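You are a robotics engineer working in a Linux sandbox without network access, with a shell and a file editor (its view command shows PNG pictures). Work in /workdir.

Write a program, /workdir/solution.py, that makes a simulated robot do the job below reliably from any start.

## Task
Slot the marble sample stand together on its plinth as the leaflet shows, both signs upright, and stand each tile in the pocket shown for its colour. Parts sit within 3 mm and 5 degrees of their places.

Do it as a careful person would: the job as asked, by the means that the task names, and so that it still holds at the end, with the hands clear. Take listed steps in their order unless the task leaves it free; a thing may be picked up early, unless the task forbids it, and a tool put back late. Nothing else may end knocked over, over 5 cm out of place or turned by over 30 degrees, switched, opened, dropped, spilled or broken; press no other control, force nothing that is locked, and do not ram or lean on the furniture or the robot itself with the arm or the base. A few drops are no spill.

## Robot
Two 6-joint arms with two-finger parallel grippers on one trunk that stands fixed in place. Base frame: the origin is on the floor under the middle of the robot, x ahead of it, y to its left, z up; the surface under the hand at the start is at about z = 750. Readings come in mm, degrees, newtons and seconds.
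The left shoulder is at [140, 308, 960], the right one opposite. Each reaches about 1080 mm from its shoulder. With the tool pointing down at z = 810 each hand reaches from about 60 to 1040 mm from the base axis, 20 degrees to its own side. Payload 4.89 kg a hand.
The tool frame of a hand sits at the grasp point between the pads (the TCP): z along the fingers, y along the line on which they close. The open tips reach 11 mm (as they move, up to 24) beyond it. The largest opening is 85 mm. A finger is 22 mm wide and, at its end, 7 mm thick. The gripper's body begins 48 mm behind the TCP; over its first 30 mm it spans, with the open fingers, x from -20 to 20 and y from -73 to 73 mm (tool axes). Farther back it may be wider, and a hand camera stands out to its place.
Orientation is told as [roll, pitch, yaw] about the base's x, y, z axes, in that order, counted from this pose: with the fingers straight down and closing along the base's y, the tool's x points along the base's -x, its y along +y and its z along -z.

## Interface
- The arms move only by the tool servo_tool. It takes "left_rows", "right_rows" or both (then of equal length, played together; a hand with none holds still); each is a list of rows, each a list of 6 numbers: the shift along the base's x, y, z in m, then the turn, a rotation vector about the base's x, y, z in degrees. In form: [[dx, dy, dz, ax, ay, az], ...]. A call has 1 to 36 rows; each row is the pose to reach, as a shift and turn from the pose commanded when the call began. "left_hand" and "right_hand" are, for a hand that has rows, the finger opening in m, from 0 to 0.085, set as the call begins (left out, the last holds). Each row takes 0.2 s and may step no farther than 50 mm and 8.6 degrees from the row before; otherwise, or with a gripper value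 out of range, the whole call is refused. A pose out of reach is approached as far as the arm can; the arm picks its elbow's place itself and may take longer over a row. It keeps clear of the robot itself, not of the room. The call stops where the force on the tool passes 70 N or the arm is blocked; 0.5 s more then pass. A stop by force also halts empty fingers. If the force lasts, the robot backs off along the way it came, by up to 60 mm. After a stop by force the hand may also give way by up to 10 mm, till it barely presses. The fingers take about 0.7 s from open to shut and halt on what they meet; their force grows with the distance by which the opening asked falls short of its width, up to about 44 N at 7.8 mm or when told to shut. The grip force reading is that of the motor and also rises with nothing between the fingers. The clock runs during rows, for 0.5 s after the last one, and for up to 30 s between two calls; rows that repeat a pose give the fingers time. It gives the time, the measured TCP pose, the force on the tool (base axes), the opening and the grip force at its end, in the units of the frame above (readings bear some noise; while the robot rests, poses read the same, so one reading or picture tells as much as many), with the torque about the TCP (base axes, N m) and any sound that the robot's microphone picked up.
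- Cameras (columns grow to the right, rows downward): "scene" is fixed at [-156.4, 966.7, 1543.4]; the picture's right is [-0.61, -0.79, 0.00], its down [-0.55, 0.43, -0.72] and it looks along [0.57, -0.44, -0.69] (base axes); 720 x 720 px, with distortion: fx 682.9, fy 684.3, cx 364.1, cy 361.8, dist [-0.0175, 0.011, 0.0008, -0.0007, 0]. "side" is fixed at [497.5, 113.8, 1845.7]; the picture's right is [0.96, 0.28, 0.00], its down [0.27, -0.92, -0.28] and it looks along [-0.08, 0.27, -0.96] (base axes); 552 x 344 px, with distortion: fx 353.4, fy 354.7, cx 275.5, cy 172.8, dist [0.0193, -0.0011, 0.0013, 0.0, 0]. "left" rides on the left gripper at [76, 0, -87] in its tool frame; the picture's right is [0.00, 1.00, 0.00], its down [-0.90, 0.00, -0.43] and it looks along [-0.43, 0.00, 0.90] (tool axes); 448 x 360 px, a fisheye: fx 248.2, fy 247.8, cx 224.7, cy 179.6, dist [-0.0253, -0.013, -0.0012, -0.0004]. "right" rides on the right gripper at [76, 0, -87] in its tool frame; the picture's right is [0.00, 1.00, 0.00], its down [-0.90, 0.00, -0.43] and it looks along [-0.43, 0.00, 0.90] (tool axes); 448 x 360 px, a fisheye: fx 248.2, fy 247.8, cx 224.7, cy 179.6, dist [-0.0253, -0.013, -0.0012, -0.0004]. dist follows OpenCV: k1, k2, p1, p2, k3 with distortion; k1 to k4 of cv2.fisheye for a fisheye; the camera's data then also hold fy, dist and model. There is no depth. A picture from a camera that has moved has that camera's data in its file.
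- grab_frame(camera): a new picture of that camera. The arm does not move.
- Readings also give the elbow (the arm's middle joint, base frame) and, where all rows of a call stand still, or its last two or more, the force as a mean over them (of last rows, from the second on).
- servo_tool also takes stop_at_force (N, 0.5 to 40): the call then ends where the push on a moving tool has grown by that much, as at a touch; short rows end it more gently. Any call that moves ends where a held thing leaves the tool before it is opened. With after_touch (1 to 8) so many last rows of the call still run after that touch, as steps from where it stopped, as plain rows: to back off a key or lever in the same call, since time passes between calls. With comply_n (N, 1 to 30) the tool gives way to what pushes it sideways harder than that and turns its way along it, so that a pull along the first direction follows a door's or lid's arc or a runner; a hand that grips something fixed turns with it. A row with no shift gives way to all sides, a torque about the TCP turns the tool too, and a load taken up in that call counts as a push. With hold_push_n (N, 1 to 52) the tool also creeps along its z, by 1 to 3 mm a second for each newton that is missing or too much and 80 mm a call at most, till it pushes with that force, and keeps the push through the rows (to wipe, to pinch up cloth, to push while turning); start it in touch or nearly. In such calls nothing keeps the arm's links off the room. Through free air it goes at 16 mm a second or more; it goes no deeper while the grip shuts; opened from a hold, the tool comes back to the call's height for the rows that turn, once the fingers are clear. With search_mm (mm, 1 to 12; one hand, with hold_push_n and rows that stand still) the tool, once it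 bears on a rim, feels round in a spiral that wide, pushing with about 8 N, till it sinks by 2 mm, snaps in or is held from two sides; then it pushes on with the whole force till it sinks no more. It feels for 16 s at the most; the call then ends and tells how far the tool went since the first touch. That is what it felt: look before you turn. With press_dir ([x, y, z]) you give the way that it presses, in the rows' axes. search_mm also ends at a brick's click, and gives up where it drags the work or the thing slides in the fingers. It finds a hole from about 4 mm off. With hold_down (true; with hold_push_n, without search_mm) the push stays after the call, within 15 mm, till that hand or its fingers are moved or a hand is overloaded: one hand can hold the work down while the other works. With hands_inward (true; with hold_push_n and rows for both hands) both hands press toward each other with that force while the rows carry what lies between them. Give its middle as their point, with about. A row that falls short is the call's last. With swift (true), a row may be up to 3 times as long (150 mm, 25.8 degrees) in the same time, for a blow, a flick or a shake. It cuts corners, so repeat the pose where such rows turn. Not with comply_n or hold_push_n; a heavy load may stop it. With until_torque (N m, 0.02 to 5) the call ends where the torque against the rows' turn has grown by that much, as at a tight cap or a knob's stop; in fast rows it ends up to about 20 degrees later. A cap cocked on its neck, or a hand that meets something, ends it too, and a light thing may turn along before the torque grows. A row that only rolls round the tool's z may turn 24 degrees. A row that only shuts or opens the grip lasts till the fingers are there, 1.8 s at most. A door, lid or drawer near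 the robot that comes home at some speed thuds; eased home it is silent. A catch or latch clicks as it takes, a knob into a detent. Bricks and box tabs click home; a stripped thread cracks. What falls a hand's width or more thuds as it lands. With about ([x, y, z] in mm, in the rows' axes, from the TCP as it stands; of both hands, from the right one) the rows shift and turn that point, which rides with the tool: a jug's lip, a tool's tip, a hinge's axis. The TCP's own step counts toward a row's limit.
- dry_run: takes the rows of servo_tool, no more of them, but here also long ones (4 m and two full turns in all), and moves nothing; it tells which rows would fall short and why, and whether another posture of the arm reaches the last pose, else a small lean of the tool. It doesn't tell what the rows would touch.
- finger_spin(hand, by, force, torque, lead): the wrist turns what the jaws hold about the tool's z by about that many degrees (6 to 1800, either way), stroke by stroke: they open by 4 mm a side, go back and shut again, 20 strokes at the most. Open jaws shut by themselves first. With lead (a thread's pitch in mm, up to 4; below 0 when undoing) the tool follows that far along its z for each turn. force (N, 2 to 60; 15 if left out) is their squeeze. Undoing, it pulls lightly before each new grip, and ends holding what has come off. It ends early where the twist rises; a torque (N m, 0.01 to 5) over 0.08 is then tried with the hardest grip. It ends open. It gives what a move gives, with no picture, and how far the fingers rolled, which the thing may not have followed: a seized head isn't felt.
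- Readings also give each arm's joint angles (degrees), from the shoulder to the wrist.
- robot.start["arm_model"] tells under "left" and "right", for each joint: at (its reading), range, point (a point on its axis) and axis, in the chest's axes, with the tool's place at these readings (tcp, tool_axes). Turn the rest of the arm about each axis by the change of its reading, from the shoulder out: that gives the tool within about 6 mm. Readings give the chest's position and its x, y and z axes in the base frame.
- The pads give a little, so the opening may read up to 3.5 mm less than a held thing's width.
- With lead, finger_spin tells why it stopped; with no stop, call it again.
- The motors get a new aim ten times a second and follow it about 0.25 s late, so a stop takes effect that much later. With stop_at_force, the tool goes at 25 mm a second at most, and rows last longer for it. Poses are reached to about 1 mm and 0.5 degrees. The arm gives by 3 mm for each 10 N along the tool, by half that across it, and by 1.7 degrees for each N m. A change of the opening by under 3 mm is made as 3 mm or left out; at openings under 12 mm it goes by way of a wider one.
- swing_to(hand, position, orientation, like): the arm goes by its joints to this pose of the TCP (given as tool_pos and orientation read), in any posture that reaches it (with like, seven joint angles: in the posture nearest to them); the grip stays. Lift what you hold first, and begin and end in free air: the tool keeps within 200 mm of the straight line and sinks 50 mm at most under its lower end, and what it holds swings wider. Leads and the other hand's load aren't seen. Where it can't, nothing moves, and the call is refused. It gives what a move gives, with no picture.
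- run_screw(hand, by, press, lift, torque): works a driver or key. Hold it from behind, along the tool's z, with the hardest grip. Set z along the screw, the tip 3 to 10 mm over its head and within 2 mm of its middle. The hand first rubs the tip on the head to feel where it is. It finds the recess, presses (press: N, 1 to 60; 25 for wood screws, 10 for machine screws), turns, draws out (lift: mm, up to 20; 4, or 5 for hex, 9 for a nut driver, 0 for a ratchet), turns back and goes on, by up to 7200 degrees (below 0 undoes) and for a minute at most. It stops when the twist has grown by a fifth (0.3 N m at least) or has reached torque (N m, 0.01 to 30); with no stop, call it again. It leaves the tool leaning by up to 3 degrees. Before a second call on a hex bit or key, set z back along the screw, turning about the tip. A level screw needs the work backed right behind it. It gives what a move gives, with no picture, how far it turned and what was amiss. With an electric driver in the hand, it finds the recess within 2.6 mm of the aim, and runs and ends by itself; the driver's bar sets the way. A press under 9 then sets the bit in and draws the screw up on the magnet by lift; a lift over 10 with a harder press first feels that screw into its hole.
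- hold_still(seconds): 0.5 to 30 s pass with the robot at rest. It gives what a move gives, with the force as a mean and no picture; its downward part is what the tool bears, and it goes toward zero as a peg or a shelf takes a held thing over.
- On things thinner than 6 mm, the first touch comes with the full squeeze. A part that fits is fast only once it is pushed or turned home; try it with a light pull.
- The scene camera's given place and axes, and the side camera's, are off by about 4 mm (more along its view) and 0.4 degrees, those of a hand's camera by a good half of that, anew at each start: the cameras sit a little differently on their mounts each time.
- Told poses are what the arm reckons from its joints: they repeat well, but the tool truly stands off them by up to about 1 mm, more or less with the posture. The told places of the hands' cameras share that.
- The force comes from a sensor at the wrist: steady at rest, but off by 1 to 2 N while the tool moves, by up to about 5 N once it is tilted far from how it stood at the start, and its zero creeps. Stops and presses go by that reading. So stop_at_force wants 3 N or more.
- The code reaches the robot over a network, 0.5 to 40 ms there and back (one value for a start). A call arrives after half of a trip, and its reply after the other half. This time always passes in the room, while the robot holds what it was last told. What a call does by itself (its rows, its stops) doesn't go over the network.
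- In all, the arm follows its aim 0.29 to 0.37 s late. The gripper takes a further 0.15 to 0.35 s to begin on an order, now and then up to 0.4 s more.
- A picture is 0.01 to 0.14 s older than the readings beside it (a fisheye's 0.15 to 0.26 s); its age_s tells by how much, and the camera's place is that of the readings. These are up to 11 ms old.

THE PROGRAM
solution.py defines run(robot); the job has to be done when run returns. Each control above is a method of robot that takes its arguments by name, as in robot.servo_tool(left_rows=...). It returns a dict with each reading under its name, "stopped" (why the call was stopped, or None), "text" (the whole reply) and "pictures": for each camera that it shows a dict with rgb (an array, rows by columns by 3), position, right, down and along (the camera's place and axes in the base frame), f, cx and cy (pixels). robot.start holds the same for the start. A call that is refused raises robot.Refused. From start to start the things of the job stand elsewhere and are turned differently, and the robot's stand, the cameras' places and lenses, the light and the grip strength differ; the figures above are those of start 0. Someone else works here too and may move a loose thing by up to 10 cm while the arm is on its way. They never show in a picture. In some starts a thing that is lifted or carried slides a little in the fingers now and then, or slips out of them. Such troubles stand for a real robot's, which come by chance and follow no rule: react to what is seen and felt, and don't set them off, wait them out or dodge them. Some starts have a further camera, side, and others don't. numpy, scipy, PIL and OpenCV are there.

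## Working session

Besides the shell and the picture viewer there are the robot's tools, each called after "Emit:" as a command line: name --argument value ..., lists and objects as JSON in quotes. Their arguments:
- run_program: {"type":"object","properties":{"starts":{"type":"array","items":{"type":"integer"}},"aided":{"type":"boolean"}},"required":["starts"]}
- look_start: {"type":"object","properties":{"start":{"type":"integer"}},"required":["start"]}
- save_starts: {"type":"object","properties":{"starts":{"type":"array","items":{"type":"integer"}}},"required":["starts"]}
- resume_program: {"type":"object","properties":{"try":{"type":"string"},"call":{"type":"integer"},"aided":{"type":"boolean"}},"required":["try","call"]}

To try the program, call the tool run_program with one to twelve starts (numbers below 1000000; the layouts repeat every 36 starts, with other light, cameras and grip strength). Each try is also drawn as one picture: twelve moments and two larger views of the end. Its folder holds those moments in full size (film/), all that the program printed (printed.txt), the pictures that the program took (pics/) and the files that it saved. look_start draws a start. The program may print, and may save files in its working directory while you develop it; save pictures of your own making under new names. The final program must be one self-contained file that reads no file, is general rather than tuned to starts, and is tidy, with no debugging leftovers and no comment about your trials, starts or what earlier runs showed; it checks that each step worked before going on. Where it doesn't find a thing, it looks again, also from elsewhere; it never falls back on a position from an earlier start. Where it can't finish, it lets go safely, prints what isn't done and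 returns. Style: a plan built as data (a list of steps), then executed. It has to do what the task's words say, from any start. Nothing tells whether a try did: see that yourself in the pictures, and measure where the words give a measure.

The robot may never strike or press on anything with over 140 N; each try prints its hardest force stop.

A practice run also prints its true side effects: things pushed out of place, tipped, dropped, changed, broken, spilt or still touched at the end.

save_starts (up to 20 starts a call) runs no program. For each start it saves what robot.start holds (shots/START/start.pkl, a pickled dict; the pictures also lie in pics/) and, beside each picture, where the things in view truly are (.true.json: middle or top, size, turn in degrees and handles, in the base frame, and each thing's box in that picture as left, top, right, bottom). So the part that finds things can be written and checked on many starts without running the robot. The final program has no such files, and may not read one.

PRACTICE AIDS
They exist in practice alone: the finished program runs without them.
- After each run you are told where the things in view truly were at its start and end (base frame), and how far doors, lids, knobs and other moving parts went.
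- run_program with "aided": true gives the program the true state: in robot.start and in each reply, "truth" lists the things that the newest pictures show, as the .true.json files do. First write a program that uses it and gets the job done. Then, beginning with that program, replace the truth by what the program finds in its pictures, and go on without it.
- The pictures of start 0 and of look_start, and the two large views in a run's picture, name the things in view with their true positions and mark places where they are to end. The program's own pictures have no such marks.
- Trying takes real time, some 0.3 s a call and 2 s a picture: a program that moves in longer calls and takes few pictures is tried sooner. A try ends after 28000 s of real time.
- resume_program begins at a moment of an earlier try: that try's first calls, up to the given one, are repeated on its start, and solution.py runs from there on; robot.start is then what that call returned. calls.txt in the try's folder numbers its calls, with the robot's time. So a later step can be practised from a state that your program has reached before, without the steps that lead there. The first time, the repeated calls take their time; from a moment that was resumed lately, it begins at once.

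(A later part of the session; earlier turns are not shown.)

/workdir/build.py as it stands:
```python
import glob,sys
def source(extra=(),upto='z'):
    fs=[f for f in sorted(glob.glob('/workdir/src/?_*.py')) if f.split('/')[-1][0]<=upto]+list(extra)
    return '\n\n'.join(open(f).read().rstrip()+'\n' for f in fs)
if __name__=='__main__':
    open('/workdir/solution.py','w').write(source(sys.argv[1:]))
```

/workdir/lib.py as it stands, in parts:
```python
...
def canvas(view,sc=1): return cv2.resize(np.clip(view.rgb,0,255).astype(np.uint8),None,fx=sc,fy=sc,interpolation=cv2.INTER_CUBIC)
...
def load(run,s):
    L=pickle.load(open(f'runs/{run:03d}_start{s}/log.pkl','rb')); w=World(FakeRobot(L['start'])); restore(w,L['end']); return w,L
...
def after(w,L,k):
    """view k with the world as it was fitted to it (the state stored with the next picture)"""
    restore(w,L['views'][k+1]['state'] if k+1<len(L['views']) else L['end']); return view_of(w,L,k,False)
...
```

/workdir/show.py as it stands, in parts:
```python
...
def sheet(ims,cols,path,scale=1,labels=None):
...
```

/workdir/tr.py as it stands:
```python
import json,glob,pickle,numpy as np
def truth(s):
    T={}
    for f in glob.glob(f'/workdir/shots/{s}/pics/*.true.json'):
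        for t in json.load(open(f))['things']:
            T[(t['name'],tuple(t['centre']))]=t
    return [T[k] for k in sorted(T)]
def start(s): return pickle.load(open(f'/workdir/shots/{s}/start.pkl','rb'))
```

```bash
cd /workdir; cat > tb.sh <<'EOF'
#!/bin/bash
# tb.sh RUN [N] [STARTS]: troubles of a run, repeats folded
for d in $(ls -d runs/$1_start${3:-*} | sort -t t -k3 -n); do echo "== ${d#runs/}"; grep -E '!!| seek \[.+\]|HAND|STAGE' $d/notes.txt | sed -E 's/  */ /g; s/ !! //; s/^ //; s/: the (left|right) arm was stopped: stopped in/:/; s/; the commanded.*//; s/the //g; s/ tip \(.*//; s/ #[0-9]+//; s/ has slid.*/ slid/; s/ drop0.0//' | uniq -c -f2 | sed -E 's/^ *1 //; s/^ *([0-9]+) /\1x /' | cut -c1-100 | head -${2:-40}; done
EOF
./tb.sh 016 30 '2[489]'; python - <<'EOF'
from lib import *
ims=[]
for s,ks in ((23,(36,37)),(24,(19,)),(28,(15,)),(29,(15,)),(25,(56,))):
    w,L=load(16,s)
    for k in ks: v=after(w,L,k); ims.append(canvas(v,1.4))
sheet(ims,3,'v/a.png')
EOF
```

```text
== 016_start24
[112s v14] brass plate: DEV DROP at (570.3 -40.4 949.2)
17x [134s v19] brass plate: no way is found to take brass plate
[494s v103] GAVE UP brass plate could not be fitted
[539s v110] left side: DEV DROP at (605.1 -140.3 1011.6)
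[580s v117] left side l STAGE c4.4 w10
[670s v129] right side l HAND c15.2 w18
[705s v132] right side r STAGE c3.6 w10
[800s v144] front rail: DEV DROP at (763.6 79.6 944.0)
[983s v170] header sign: DEV DROP at (675.3 -175.3 956.7)
[1099s v191] orange tile: orange tile slid
[1154s v203] purple tile: green tile is not where it was
[1287s v226] purple tile: DEV DROP at (621.4 -41.1 990.1)
[1306s v230] purple tile l STAGE c10.5 w54
[1316s v231] purple tile: white tile is not where it was
[1332s v235] purple tile l STAGE c10.6 w54
[1344s v237] purple tile: purple tile is not where it was
[1377s v243] purple tile l STAGE c10.5 w54
[1388s v245] purple tile: purple tile is not where it was
[1409s v249] purple tile l STAGE c10.5 w54
[1504s v263] red tile: DEV DROP at (821.8 36.9 942.8)
[1684s v293] yellow tile: DEV DROP at (567.2 -132.2 933.8)
[1777s v311] ~~~~~~~~^^^^^^^
== 016_start28
[87s v10] brass plate: DEV DROP at (536.6 231.6 949.2)
17x [108s v15] brass plate: no way is found to take brass plate
[487s v103] GAVE UP brass plate could not be fitted
[556s v114] left side: DEV DROP at (560.7 563.6 1032.6)
[619s v123] left side: left side does not go in
[662s v130] right side: row 4 (left hand): held thing left tool
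[742s v142] front rail: DEV DROP at (537.8 540.4 944.3)
[842s v158] back rail l STAGE c9.1 w25
[945s v172] header sign: DEV DROP at (656.4 150.6 921.9)
[1027s v185] orange tile: DEV DROP at (544.9 339.6 989.8)
[1136s v203] purple tile: DEV DROP at (531.2 303.3 989.8)
[1156s v207] purple tile l HAND c18.6 w54
[1197s v210] purple tile r STAGE c6.9 w12
[1283s v222] red tile: DEV DROP at (561.5 660.1 990.2)
[1311s v228] red tile: row 7 (left hand): held thing left tool
[1533s v270] ~~~~~~~~^^^^^^^
== 016_start29
[88s v10] brass plate: DEV DROP at (481.5 149.9 948.9)
17x [111s v15] brass plate: no way is found to take brass plate
[507s v99] GAVE UP brass plate could not be fitted
[555s v106] left side: DEV DROP at (574.7 821.3 1011.0)
[684s v124] front rail: DEV DROP at (519.9 611.8 943.8)
[787s v144] front rail: rail slid
[896s v161] header sign: purple tile is not where it was
[932s v167] header sign: DEV DROP at (639.1 146.3 893.5)
[968s v175] header sign: header sign slid
[1014s v181] orange tile: DEV DROP at (524.4 372.3 989.4)
[1030s v185] orange tile l STAGE c8.8 w60
[1085s v194] orange tile: orange tile slid
[1160s v207] purple tile: purple tile slid
[1218s v220] blue tile: blue tile slid
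[1247s v226] green tile: row 4 (left hand): held thing left tool
[1282s v232] green tile: DEV DROP at (555.0 398.6 953.5)
[1301s v236] green tile l STAGE c7.5 w12
[1324s v238] green tile: row 20 (left hand): held thing left tool
[1412s v257] seek ['green tile']
[1412s v257] green tile: no way is found to take green tile
[1502s v277] seek ['green tile']
[1502s v277] green tile: no way is found to take green tile
[1562s v287] green tile: row 12 (left hand): arm was blocked (forearm on something outside)
[1655s v307] seek ['green tile']
[1655s v307] green tile: no way is found to take green tile
[1711s v317] green tile: row 14 (left hand): arm was blocked (forearm on something outside)
[1797s v337] seek ['green tile']
[1797s v337] green tile: no way is found to take green tile
[1891s v357] seek ['green tile']
[1891s v357] green tile: no way is found to take green tile
```

View /workdir/v/a.png

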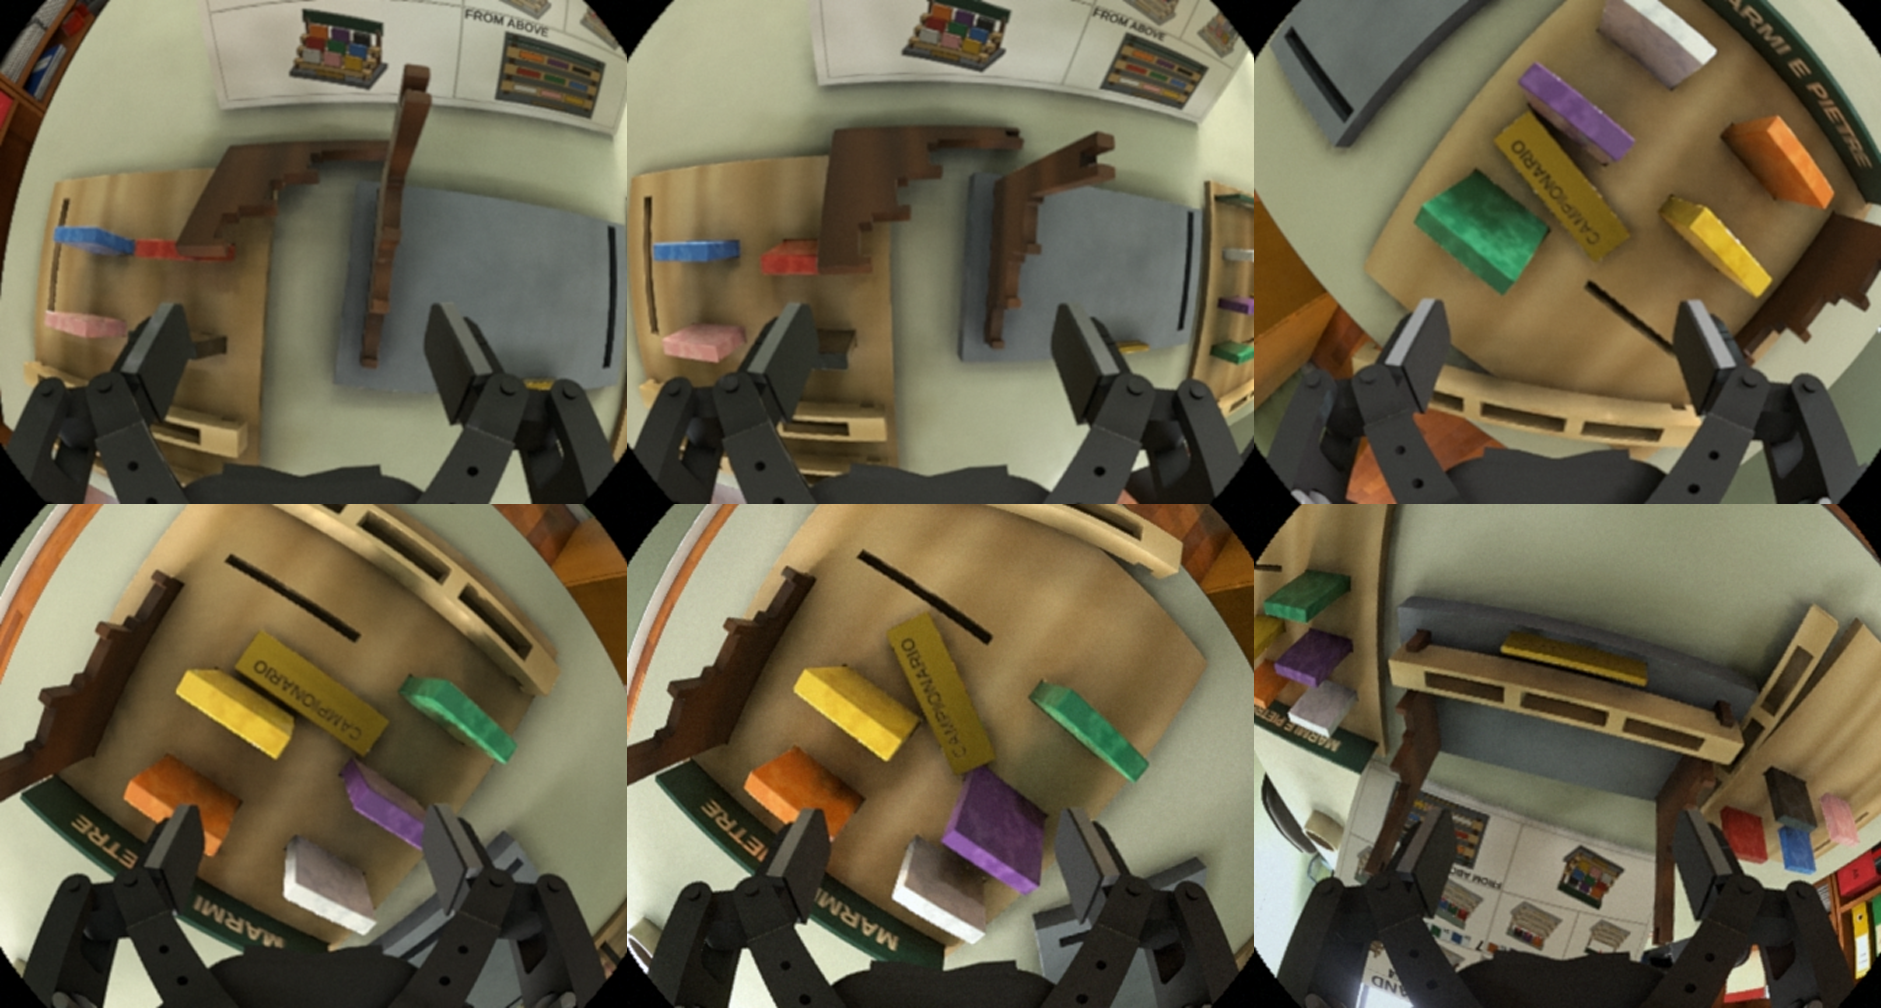

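```bash
cd /workdir && cp -r src src_ctx7 && wc -l src/*.py && cat build.py && ls
```

```text
   213 src/a_geom.py
   169 src/b_parts.py
   171 src/c_arm.py
   382 src/d_vision.py
   180 src/e_world.py
   381 src/f_scout.py
   251 src/g_grips.py
    38 src/h_plan.py
   254 src/i_work.py
    16 src/j_run.py
  2055 total
import glob,sys
def source(extra=(),upto='z'):
    fs=[f for f in sorted(glob.glob('/workdir/src/?_*.py')) if f.split('/')[-1][0]<=upto]+list(extra)
    return '\n\n'.join(open(f).read().rstrip()+'\n' for f in fs)
if __name__=='__main__':
    open('/workdir/solution.py','w').write(source(sys.argv[1:]))
_a.py
_b.py
_c.py
_cf.py
_col.py
_col2.py
_h.py
_k.py
_m.py
_p.py
_s.py
base.py
build.py
dev_drop.py
dev_log.py
dev_run.py
dev_survey.py
dev_x.py
ed.py
env.sh
lib.py
m1.pkl
m1.py
m2.py
m3.py
m4.py
m5.py
m6.py
meas.py
mock.py
moved.py
nt.sh
ov.py
ovh.py
pics
planes.py
raw.py
runs
shots
show.py
signs.py
solution.py
src
src_ctx4
src_ctx5
src_ctx6
src_ctx7
start0
t1.py
tb.sh
tr.py
v
```

```bash
cd /workdir && cat src/a_geom.py src/b_parts.py src/c_arm.py
```

```text
import copy
import itertools
from dataclasses import dataclass, field, replace
from functools import cache, cached_property

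import cv2
import numpy as np
from scipy.linalg import block_diag
from scipy.optimize import least_squares, linear_sum_assignment
from scipy.spatial import cKDTree
from scipy.spatial.transform import Rotation

# ---------------------------------------------------------------- geometry (mm, degrees)

X, Y, Z = np.eye(3)


def unit(v):
    return v / (np.linalg.norm(v, axis=-1, keepdims=True) + 1e-12)


def dot(a, b):
    return np.einsum('...i,...i->...', a, b)


def angle_between(a, b):
    return np.degrees(np.arccos(np.clip(dot(a, b), -1, 1)))


def turn(vector):
    """Rotation matrix of a rotation vector, or of many."""
    return Rotation.from_rotvec(np.array(vector, float), degrees=True).as_matrix()


def turn_of(matrix):
    """Rotation vector of a rotation matrix."""
    return Rotation.from_matrix(matrix[:3, :3]).as_rotvec(degrees=True)


def frame(position=(0, 0, 0), rotation=np.eye(3)):
    pose = np.zeros(np.broadcast_shapes(np.shape(position)[:-1], rotation.shape[:-2]) + (4, 4))
    pose[..., :3, :3], pose[..., :3, 3], pose[..., 3, 3] = rotation, position, 1
    return pose


def inverse(pose):
    return frame(-pose[:3, :3].T @ pose[:3, 3], pose[:3, :3].T)


def apply(pose, points):
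    return np.asarray(points, float) @ pose[:3, :3].T + pose[:3, 3]


def shifted(pose, shift):
    return frame(pose[..., :3, 3] + shift, pose[..., :3, :3])


def gap(a, b):
    """Distance and angle between two poses."""
    cosine = (np.trace(a[:3, :3].T @ b[:3, :3]) - 1) / 2
    return np.linalg.norm(a[:3, 3] - b[:3, 3]), np.degrees(np.arccos(np.clip(cosine, -1, 1)))


def blend(a, b, share):
    return frame(a[:3, 3] + share * (b[:3, 3] - a[:3, 3]),
                 turn(share * turn_of(b[:3, :3] @ a[:3, :3].T)) @ a[:3, :3])


def nudged(pose, points, shifts):
    """The pose after two points on either side of its origin are shifted a little, all in its own axes."""
    axis = points[1] - points[0]
    return pose @ frame(shifts.mean(axis=0), turn(np.degrees(np.cross(axis, shifts[1] - shifts[0])) / dot(axis, axis)))


def box(size, centre=(0, 0, 0)):
    return np.array([np.subtract(centre, np.divide(size, 2)), np.add(centre, np.divide(size, 2))])


def span(x, y, z):
    return np.array([x, y, z], float).T


class Shape:
    """A solid made of boxes with box-shaped cuts, sampled along its edges and faces.

    Rounded edges draw its outline in by about rounding.
    """

    def __init__(self, solids, cuts=(), step=3.0, rounding=0.05):
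        every, self.step, self.rounding = np.array([*solids, *cuts]), step, rounding
        self.bounds = np.array([np.min(solids, axis=(0, 1)), np.max(solids, axis=(0, 1))])
        self.centre = self.bounds.mean(axis=0)
        self.size = self.bounds[1] - self.bounds[0]
        self.corners = np.array(list(itertools.product(*self.bounds.T)))
        self.grid = [np.unique(np.clip(every[:, :, k], *self.bounds[:, k]).round(4)) for k in range(3)]
        middles = np.stack(np.meshgrid(*[(g[1:] + g[:-1]) / 2 for g in self.grid], indexing='ij'), axis=-1)
        inside = ((middles[..., None, :] > every[:, 0]) & (middles[..., None, :] < every[:, 1])).all(axis=-1)
        self.cells = inside[..., :len(solids)].any(axis=-1) & ~inside[..., len(solids):].any(axis=-1)
        self.boxes = self._merge_cells()
        self.points, self.tangents, self.normals, self.lines = self._sample_edges(step)
        self.skin, self.skin_normals = self._sample_faces(2 * step)

    def _merge_cells(self):
        left, boxes = self.cells.copy(), []
        while left.any():
            low = np.argwhere(left)[0]
            high = low + 1
            for k in np.argsort(self.size):
                while high[k] < left.shape[k] and self.cells[tuple(map(slice, low, high + np.eye(3, dtype=int)[k]))].all():
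                    high[k] += 1
            left[tuple(map(slice, low, high))] = False
            boxes.append([[g[i] for g, i in zip(self.grid, end)] for end in (low, high)])
        return np.array(boxes)

    def _sample_edges(self, step):
        points, tangents, normals, lines, axes = [], [], [], [], np.eye(3)
        for k in range(3):
            i, j = (k + 1) % 3, (k + 2) % 3
            cells = np.pad(self.cells.transpose(i, j, k), ((1, 1), (1, 1), (0, 0)))
            for a, b in np.ndindex(len(self.grid[i]), len(self.grid[j])):
                around = cells[a:a + 2, b:b + 2].reshape(4, -1)
                start = 0
                for filled, run in itertools.groupby(map(tuple, around.T)):
                    end = start + len(list(run))
                    if sum(filled) == 1:
                        low, high = self.grid[k][start], self.grid[k][end]
                        count = max(1, round((high - low) / step))
                        corner = filled.index(True)
                        lines += [len(lines)] * count
                        for along in low + (np.arange(count) + 0.5) * (high - low) / count:
                            points.append(self.grid[i][a] * axes[i] + self.grid[j][b] * axes[j] + along * axes[k])
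                            tangents.append(axes[k])
                            normals.append([axes[i] * (1 - 2 * (corner // 2)), axes[j] * (1 - 2 * (corner % 2))])
                    start = end
        return np.array(points), np.array(tangents), np.array(normals), np.array(lines)

    def _sample_faces(self, step):
        points, normals = [], []
        counts = np.maximum(1, np.round(self.size / step)).astype(int)
        lines = [low + (np.arange(n) + 0.5) * size / n for low, size, n in zip(self.bounds[0], self.size, counts)]
        for k, sign in itertools.product(range(3), (-1, 1)):
            sheet = np.stack(np.meshgrid(*lines[:k], self.grid[k], *lines[k + 1:]), axis=-1).reshape(-1, 3)
            normal = sign * np.eye(3)[k]
            sheet = sheet[self.contains(sheet - 0.01 * normal) & ~self.contains(sheet + 0.01 * normal)]
            points.append(sheet)
            normals.append(np.tile(normal, (len(sheet), 1)))
        return np.vstack(points), np.vstack(normals)

    def contains(self, points):
        return ((points[:, None] >= self.boxes[:, 0]) & (points[:, None] <= self.boxes[:, 1])).all(axis=2).any(axis=1)


def blocks(boxes, pose=np.eye(4), margin=0.0):
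    """Oriented boxes, each as its middle, its three axes and its half sizes."""
    boxes = np.asarray(boxes, float)
    axes = np.broadcast_to(pose[:3, :3].T, (len(boxes), 3, 3))
    return np.concatenate([apply(pose, boxes.mean(axis=1))[:, None], axes,
                           (boxes[:, 1:] - boxes[:, :1]) / 2 + margin], axis=1)


def beam(start, end, width, height, across):
    """An oriented box along a line, or many."""
    start, end, across = np.broadcast_arrays(start, end, across)
    along, length = unit(end - start), np.linalg.norm(end - start, axis=-1)
    half = np.stack(np.broadcast_arrays(length, width, height), axis=-1) / 2
    return np.stack([(start + end) / 2, along, across, np.cross(along, across), half], axis=-2)


def moved(solids, poses):
    """The oriented boxes taken to a pose, or to each of many."""
    turned = solids[..., :4, :] @ np.swapaxes(poses[..., None, :3, :3], -1, -2)
    turned[..., 0, :] += poses[..., None, :3, 3]
    return np.concatenate([turned, np.broadcast_to(solids[..., 4:, :], turned[..., :1, :].shape)], axis=-2)


def extents(solids):
    return (np.abs(solids[..., 1:4, :]) * solids[..., 4, :, None]).sum(axis=-2)


def clearance(moving, fixed, sweep=(0, 0, 0), limit=10.0):
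    """For each set of moving boxes, the least room (up to limit) from the fixed ones while it shifts by sweep."""
    shape, count = moving.shape[:-3], moving.shape[-3]
    sweep = np.repeat(np.broadcast_to(sweep, shape + (3,)).reshape(-1, 3), count, axis=0)
    moving = moving.reshape(-1, 5, 3)
    middles, reach, sizes = moving[:, 0] + sweep / 2, extents(moving) + np.abs(sweep) / 2 + limit, extents(fixed)
    near = np.ones((len(moving), len(fixed)), bool)
    for k in range(3):
        near &= np.abs(fixed[:, 0, k] - middles[:, k, None]) < reach[:, k, None] + sizes[:, k]
    i, j = np.nonzero(near)

    def room(axes):
        spare = np.abs(axes @ (fixed[j, 0] - middles[i])[..., None]) - np.abs(axes @ sweep[i, :, None]) / 2
        for solids in (moving[i], fixed[j]):
            spare -= np.abs(axes @ solids[:, 1:4].transpose(0, 2, 1)) @ solids[:, 4, :, None]
        lengths = np.sqrt(dot(axes, axes))
        return np.where(lengths > 1e-3, spare[..., 0] / (lengths + 1e-9), -np.inf).max(axis=1)

    rooms = room(np.hstack([moving[i, 1:4], fixed[j, 1:4]]))
    i, j, rooms = i[rooms < limit], j[rooms < limit], rooms[rooms < limit]
    way = unit(sweep[i, None])
    crossed = np.cross(np.hstack([moving[i, 1:4], way])[:, :, None], np.hstack([fixed[j, 1:4], way])[:, None])
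    least = np.full(len(moving) // count, float(limit))
    np.minimum.at(least, i // count, np.maximum(rooms, room(crossed.reshape(-1, 16, 3))))
    return least.reshape(shape)


def hidden(solids, eye, points):
    """Which of the points the oriented boxes hide from the eye."""
    axes, sizes = solids[:, 1:4].transpose(1, 0, 2), solids[:, 4].T[..., None] - 0.02
    scale = 1 / (np.float32(axes) @ np.float32(points - eye).T + 1e-9)
    middle, half = np.float32(dot(axes, solids[:, 0] - eye))[..., None] * scale, np.float32(sizes) * np.abs(scale)
    enter, leave = (middle - half).max(axis=0), (middle + half).min(axis=0)
    return ((enter < leave) & (leave > 0) & (enter < 0.998)).any(axis=0)
# ---------------------------------------------------------------- the kit
# Every part has its origin in the middle of its foot: x to the right, y to the back, z up.

TABLE_Z = 750.0
PLAY = 1.2
PLINTH_TOP, SIDE_SLOT, PLATE_SLOT, POCKET, NOTCH = 20.0, 12.0, 10.0, 13.0, 8.0
TRAY_TOP, TRAY_SLOT = 12.0, 8.0
IN_SLOT = (TRAY_TOP - TRAY_SLOT,)
SIDE_X, SIDE_Y, PLATE_Y = 108.0, 5.75, -64.75
SEATS = [(-44.0, 24.0), (-8.0, 48.0), (28.0, 72.0)]
FORK = (53.5, 136.0)
POCKETS_X = (-66.0, 0.0, 66.0)
CHART_SCALE, LEAFLET_LEAN, LEAFLET_FOOT = 0.465, 60.0, 8.0


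def standing(size, x=0.0, y=0.0, z=0.0):
    return box(size, (x, y, z + size[2] / 2))


def notches():
    return [standing((10 + PLAY, 30, NOTCH), x) for x in (-SIDE_X, SIDE_X)]


def leaflet_shape():
    """The sheet, with its view from above as a flat relief whose middle is the origin."""
    rows = [y + SIDE_Y for y, _ in SEATS]
    chart = [standing((260, 146.5, 0.4))] + [standing((244, 22, 0.8), 0, y) for y in rows]
    tiles = [standing((55, 13, 1), x, y, 0.4) for y in rows for x in POCKETS_X]
    return Shape([span((-314, 106), (-45, 252), (-0.5, 0)), *CHART_SCALE * np.array(chart)], CHART_SCALE * np.array(tiles))


@dataclass(eq=False)
class Kind:
    """A part's shape and colour, half turns that leave it the same, where to hold it, and how high it comes in the kit."""
    shape: Shape
    colour: tuple
    flips: tuple = ()
    holds: tuple = ()
    levels: tuple = (0,)
    stance: tuple = (0, 0, 0)

    @cached_property
    def symmetries(self):
        middle = frame(self.shape.centre)
        return [np.eye(4)] + [middle @ frame(rotation=turn(180 * axis)) @ inverse(middle) for axis in self.flips]

    @cached_property
    def attitudes(self):
        """The part's poses on a level surface at the origin, the upright one first."""
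        rotations = turn([self.stance, 90 * X, -90 * X, 180 * X, 90 * Y, -90 * Y])
        return [frame((*-(r @ self.shape.centre)[:2], -(self.shape.corners @ r[2]).min()), r) for r in rotations]

    @cached_property
    def rests(self):
        """The attitudes that look different from each other."""
        poses = []
        for pose in self.attitudes:
            if not any(np.allclose((pose @ symmetry)[2, :3], p[2, :3]) for symmetry in self.symmetries for p in poses):
                poses.append(pose)
        return poses

    @cached_property
    def pivot(self):
        """The centre of mass."""
        boxes = self.shape.boxes
        return np.average(boxes.mean(axis=1), axis=0, weights=np.prod(boxes[:, 1] - boxes[:, 0], axis=1))

    @cached_property
    def stands(self):
        """The attitudes in which the part stands by itself, each with the lean that would tip it."""
        found = []
        for pose in self.attitudes:
            points, middle = apply(pose, self.shape.points), apply(pose, self.pivot)
            foot = points[points[:, 2] < 0.01, :2] - middle[:2]
            found.append((pose, np.degrees(np.arctan2(min(*foot.max(axis=0), *-foot.min(axis=0)), middle[2]))))
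        return [(pose, tipping) for pose, tipping in found if tipping > 4]


PLINTH = Kind(
    Shape([standing((260, 146.5, PLINTH_TOP))],
          [standing((10 + PLAY, 125 + PLAY, SIDE_SLOT), x, SIDE_Y, PLINTH_TOP - SIDE_SLOT) for x in (-SIDE_X, SIDE_X)]
          + [standing((90 + PLAY, 5 + PLAY, PLATE_SLOT), 0, PLATE_Y, PLINTH_TOP - PLATE_SLOT)], rounding=0.12),
    colour=(86, 92, 87))
PLATE = Kind(
    Shape([standing((90, 5, 26))], step=2), colour=(100, 74, 22), flips=(Z,), levels=IN_SLOT,
    holds=[(Y, [(x, 0, z) for x in (-30, -15, 0, 15, 30) for z in (9, 13, 17)]),
           (Z, [(x, y, 13) for x in (-35, -20, 0, 20, 35) for y in (-8, -1.2, 1.2, 8)])])
SIDE = Kind(
    Shape([span((-5, 5), (front, 62.5), (0, top)) for front, top in ((-62.5, 32), (-26, 56), (10, 80), (44.5, 150))],
          [standing((12, 22 + PLAY, 150), 0, y, z) for y, z in SEATS] + [standing((12, 6 + PLAY, 50), 0, *FORK)],
          rounding=0.22),
    colour=(60, 39, 22), levels=IN_SLOT,
    holds=[(X, [(0, 26, 50), (0, 14, 52), (0, 0, 30), (0, -10, 28), (0, 45, 55), (0, 45, 35),
                (0, 53.5, 120), (0, 53.5, 100), (0, 57, 120), (0, 50, 120), (0, 57, 90), (0, 50, 90)]),
           (Y, [(x, 53.5, z) for x in (-3, 3, -8, 8) for z in (95, 120)])])
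RAIL = Kind(
    Shape([standing((244, 22, 25))],
          [standing((54 + PLAY, 12 + PLAY, POCKET), x, 0, 25 - POCKET) for x in POCKETS_X] + notches()),
    colour=(140, 118, 74), flips=(Z,), levels=(0, TRAY_TOP),
    holds=[(Y, [(x, 0, z) for x in (-85, -60, -30, 0, 30, 60, 85) for z in (8, 12.5, 17)]),
           (Z, [(x, y, 12.5) for x in (-60, -33, 33, 60) for y in (-3, 0, 3)])])
HEADER = Kind(
    Shape([standing((244, 6, 50))], notches()), colour=(36, 46, 30), flips=(Z,), levels=IN_SLOT,
    holds=[(Y, [(x, 0, z) for x in (-85, -60, -35, 0, 35, 60, 85) for z in (18, 25, 32)]),
           (Z, [(x, y, 25) for x in (-60, -30, 30, 60) for y in (-8, -1.6, 1.6, 8)])])
TILE_SHAPE = Shape([standing((54, 12, 60))], step=2, rounding=0.38)
TILE_HOLDS = [(X, [(0, y, z) for y in (-3, 0, 3) for z in (12, 15, 24, 30, 36, 45, 48)]),
              (Y, [(0, 0, z) for z in (15, 30, 45)] + [(x, 0, 30) for x in (-12, 12)]),
              (Z, [(x, y, 30) for x in (-12, 0, 12) for y in (-3, 3)])]
TILES = {name: Kind(TILE_SHAPE, colour, (X, Y, Z), TILE_HOLDS, IN_SLOT) for name, colour in {
    'white': (160, 145, 122), 'pink': (175, 125, 110), 'yellow': (165, 132, 36),
    'red': (112, 40, 26), 'green': (46, 90, 56), 'blue': (54, 74, 105),
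    'orange': (150, 80, 25), 'purple': (82, 56, 86), 'black': (42, 41, 33)}.items()}
TRAYS = [Kind(Shape([standing((260, depth, TRAY_TOP))], step=6), colour=(125, 97, 55), flips=(Z,)) for depth in (298, 282)]
LEAFLET = Kind(leaflet_shape(), colour=(150, 132, 108), levels=(LEAFLET_FOOT,), stance=LEAFLET_LEAN * X)


@dataclass(eq=False)
class Thing:
    """A body with its pose, told from its parent: the plinth, a hand, or nothing for the base frame.

    shown is the colour in which it was last seen; pictures show it where it lies now; doubt counts against its grip.
    """
    name: str
    kind: Kind = None
    local: np.ndarray = None
    parent: object = None
    shown: np.ndarray = None
    last_seen: object = None
    pictures: list = field(default_factory=list)
    doubt: float = 0.0

    @property
    def known(self):
        return self.local is not None and getattr(self.parent, 'known', True)

    @property
    def pose(self):
        return self.local if self.parent is None else self.parent.pose @ self.local

    @property
    def centre(self):
        return apply(self.pose, self.kind.shape.centre)

    @property
    def heights(self):
        return apply(self.pose, self.kind.shape.corners)[:, 2]

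    @property
    def solids(self):
        return blocks(self.kind.shape.boxes, self.pose)

    @property
    def floor(self):
        """The height below which a loose part may be hidden in a slot of its tray."""
        sunk = self.kind.holds and self.parent is None and np.ptp(self.heights) > 2 * TRAY_SLOT
        return self.heights.min() + TRAY_SLOT + 1 if sunk else 0.0

    def near(self, other, distance):
        sizes = sum(np.linalg.norm(thing.kind.shape.size) for thing in (self, other))
        return np.linalg.norm(self.centre - other.centre) < distance + sizes / 2

    def put(self, pose, parent=None):
        self.parent, self.local = parent, pose if parent is None else inverse(parent.pose) @ pose
        self.pictures, self.doubt = [], 0.0

    def forget(self):
        self.last_seen = Thing(self.name, self.kind, self.pose)
        self.put(None)
# ---------------------------------------------------------------- the arms

UPPER_ARM, FOREARM, WRIST_OFFSET, WRIST_LINK, HAND_LENGTH = 425.0, 392.0, 134.0, 100.0, 242.0
LONGEST_SPAN, WIDEST_ROLL, FULL_OPENING = 804.0, 171.0, 85.0
TOOL_DOWN = np.diag([-1.0, 1.0, -1.0])
CAMERA_MOUNT = frame((76, 0, -87), turn(-25.5 * Y) @ turn(90 * Z))


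class Trouble(Exception):
    """A move that cannot be made or did not go as planned."""


class NoWay(Trouble):
    """No safe path was found; nothing has been touched."""


class Changed(Trouble):
    """Things are no longer as they were when the move was planned."""


def tip_reach(opening):
    """How far the finger tips stand beyond the TCP."""
    return np.sqrt(57.5 ** 2 - (opening / 2 - 5.7) ** 2) - 33


@cache
def gripper(opening, caution=1.0):
    """The hand as oriented boxes in the tool frame, its camera last; caution scales the room kept round them."""
    inner, tip = opening / 2, tip_reach(opening)
    solids = []
    for sign in (-1, 1):
        def finger(x, near, far, back, front, margin):
            return blocks([span((-x, x), sorted((sign * (inner + near), sign * (inner + far))),
                                (tip - back, tip - front))], margin=margin * caution)[0]

        def link(start, end, width, thickness, margin):
            return beam((0, sign * start[0], start[1]), (0, sign * end[0], end[1]),
                        width + 2 * margin * caution, thickness + 2 * margin * caution, X)

        solids += [finger(11, 0, 7.5, 37.5, 0, 0.9), finger(7.5, 7.5, 13.5, 42, 5, 0.9),
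                   link((inner + 9, tip - 7.5), (inner + 27.5, tip - 49.5), 15, 10, 0.9),
                   link((inner + 8, tip - 40), (14, -60), 39, 14, 1.5),
                   link((inner + 24, tip - 44), (60 + inner / 8, -76), 28, 16, 2)]
    body = [span((-20, 20), (-35, 35), (-78, -48)), span((-20, 20), (-73, 73), (-90, -64)),
            span((-32, 32), (-55, 55), (-105, -78)), span((-57, -32), (-20, 20), (-122, -82)),
            span((-42, 42), (-42, 42), (-300, -100)), span((38, 100), (-18, 18), (-135, -100)),
            span((70, 100), (-18, 18), (-120, -80))]
    return np.vstack([solids, blocks(body, margin=4 * caution)])


def line(start, end, step=45.0, angle=8.0):
    """Rows along the straight way between two poses, without the first."""
    distance, rotation = gap(start, end)
    count = int(max(1, np.ceil(distance / step), np.ceil(rotation / angle)))
    return [blend(start, end, k / count) for k in range(1, count + 1)]


def swing(start, end, long_way):
    """Rows between two poses that tilt the tool directly and roll it one way round or the other."""
    axis = np.cross(start[:3, 2], end[:3, 2])
    tilt = unit(axis) * np.degrees(np.arctan2(np.linalg.norm(axis), start[:3, 2] @ end[:3, 2]))
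    roll = turn_of((turn(tilt) @ start[:3, :3]).T @ end[:3, :3])[2]
    roll -= np.copysign(360, roll) * long_way
    shift = end[:3, 3] - start[:3, 3]
    count = int(max(1, np.ceil(np.linalg.norm(shift) / 42), np.ceil(np.hypot(np.linalg.norm(tilt), roll) / 7.2)))
    shares = np.arange(1, count + 1)[:, None] / count
    return list(frame(start[:3, 3] + shares * shift, turn(shares * tilt) @ start[:3, :3] @ turn(shares * roll * Z)))


class Arm:
    """One arm: its kinematics, its latest readings, the pose last commanded (aim) and those it lately failed to get to."""

    def __init__(self, robot, name):
        self.robot, self.name = robot, name
        self.base = np.add(robot.start['arm_model'][name]['point'][0], robot.start['chest position'])
        self.outward, self.widest = 1 if name == 'left' else -1, 180.0
        self.home = frame(self.base + (400, -self.outward * WRIST_OFFSET, 140), TOOL_DOWN)
        self.camera = Thing('camera', local=CAMERA_MOUNT, parent=self)
        self.balance, self.calibrated, self.holding, self.missed = np.ones(3), False, 0.0, []
        self.read(robot.start)
        self.aim = self.pose

    def read(self, reply):
        def reading(key):
            return np.array(reply[f'{self.name}_{key}'], float)

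        rotation = Rotation.from_euler('xyz', reading('orientation'), degrees=True).as_matrix() @ TOOL_DOWN
        self.pose = frame(reading('tool_pos'), rotation)
        self.force, self.moment = reading('contact_force'), reading('moment')
        self.opening = float(np.clip(reading('grip_width'), 0, FULL_OPENING))

    def posture(self, poses):
        """Inverse kinematics with the elbow up, for one tool pose or many."""
        way = poses[..., :3, 2]
        wrist = poses[..., :3, 3] - HAND_LENGTH * way - self.base
        radius = np.maximum(np.hypot(wrist[..., 0], wrist[..., 1]), WRIST_OFFSET)
        azimuth = np.arctan2(wrist[..., 1], wrist[..., 0]) + self.outward * np.arcsin(WRIST_OFFSET / radius)
        out = np.stack([np.cos(azimuth), np.sin(azimuth), 0 * azimuth], axis=-1)
        across = np.cross(Z, out)
        link = unit(np.cross(way, across))
        knuckle = wrist - WRIST_LINK * link
        ahead, up = dot(knuckle, out), knuckle[..., 2]
        stretch = np.hypot(ahead, up)
        opened = np.arccos(np.clip((UPPER_ARM ** 2 + stretch ** 2 - FOREARM ** 2) / (2 * UPPER_ARM * stretch), -1, 1))
        shoulder = np.arctan2(ahead, up) - opened
        elbow = UPPER_ARM * (np.sin(shoulder)[..., None] * out + np.cos(shoulder)[..., None] * Z)
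        forearm = np.arctan2(ahead - dot(elbow, out), up - elbow[..., 2])
        return dict(out=out, across=across, link=link, knuckle=knuckle, elbow=elbow, stretch=stretch, ahead=ahead,
                    swung=self.outward * np.degrees(azimuth),
                    bend=np.degrees(forearm - np.arctan2(-link[..., 2], dot(link, out))),
                    lean=np.degrees(np.arcsin(np.clip(dot(way, across), -1, 1))),
                    roll=np.degrees(np.arctan2(dot(np.cross(link, poses[..., :3, 0]), way),
                                               -dot(link, poses[..., :3, 0]))))

    def slack(self, poses):
        """How far the poses are from the arm's limits, roughly in degrees; below zero they are out of reach."""
        p = self.posture(poses)
        return np.min([(LONGEST_SPAN - p['stretch']) / 3, (p['stretch'] - 170) / 3, (p['ahead'] - 90) / 3,
                       3 * (self.widest - p['swung']), WIDEST_ROLL - np.abs(p['roll']), 62 - np.abs(p['lean']),
                       p['bend'] + 10, 215 - p['bend']], axis=0)

    def within_reach(self, poses):
        """The poses, drawn in toward the shoulder where the arm is too short for them."""
        for _ in range(3):
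            p = self.posture(poses)
            farthest = np.sqrt(np.maximum((LONGEST_SPAN - 1) ** 2 - p['knuckle'][..., 2] ** 2, 0))
            poses = shifted(poses, -np.maximum(p['ahead'] - farthest, 0)[..., None] * p['out'])
        return poses

    def links(self, poses, margin=8.0):
        """The elbow's half of the upper arm, the forearm and the two wrist housings as oriented boxes."""
        p = self.posture(poses)
        across, link, elbow, knuckle = p['across'], p['link'], self.base + p['elbow'], self.base + p['knuckle']
        aside, past = -self.outward * WRIST_OFFSET * across, 55 * unit(p['elbow'])
        parts = [((self.base + elbow) / 2 + aside, elbow + aside + past, 120, across), (elbow, knuckle - aside, 86, across),
                 (knuckle - 1.4 * aside, knuckle, 80, link), (knuckle - 55 * link, knuckle + WRIST_LINK * link, 80, across)]
        return np.stack([beam(a, b, size + 2 * margin, size + 2 * margin, side) for a, b, size, side in parts], axis=-3)

    def solids(self, poses, hand):
        return np.concatenate([moved(hand, poses), self.links(poses)], axis=-3)

    def play(self, poses, opening=None, rest=0, **options):
        """Goes through the poses, one a row, and rests for so many rows; tells why it was stopped, if it was."""
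        poses = list(poses) or [self.aim]
        poses += [poses[-1]] * rest
        if opening is not None:
            options[f'{self.name}_hand'] = float(np.clip(opening, 0, FULL_OPENING)) / 1000
        while poses:
            count = next((k for k, pose in enumerate(poses[:36]) if gap(self.aim, pose)[1] > 100), 36)
            rows = np.array([[*(pose[:3, 3] - self.aim[:3, 3]).round(1) / 1000,
                              *turn_of(pose[:3, :3] @ self.aim[:3, :3].T).round(2)] for pose in poses[:count]])
            poses = poses[count:]
            reply = self.robot.servo_tool(**{f'{self.name}_rows': rows.tolist()}, **options)
            options.pop(f'{self.name}_hand', None)
            self.read(reply)
            self.aim = frame(self.aim[:3, 3] + 1000 * rows[-1, :3], turn(rows[-1, 3:]) @ self.aim[:3, :3])
            if reply['stopped']:
                self.aim = self.pose
                return reply['stopped']
        return None

    def go(self, poses, opening=None, rest=0, **options):
        """Like play, where any stop is trouble."""
        stopped = self.play(poses, opening, rest, **options)
        if stopped:
            raise Trouble(f'the {self.name} arm was stopped: {stopped}')

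    def settle(self):
        """In free air, draws the tracked aim toward what is measured, so that errors don't pile up."""
        distance, angle = gap(self.aim, self.pose)
        self.aim = blend(self.aim, self.pose, 0.2 if distance < 1.5 and angle < 0.8 else 1.0)
```

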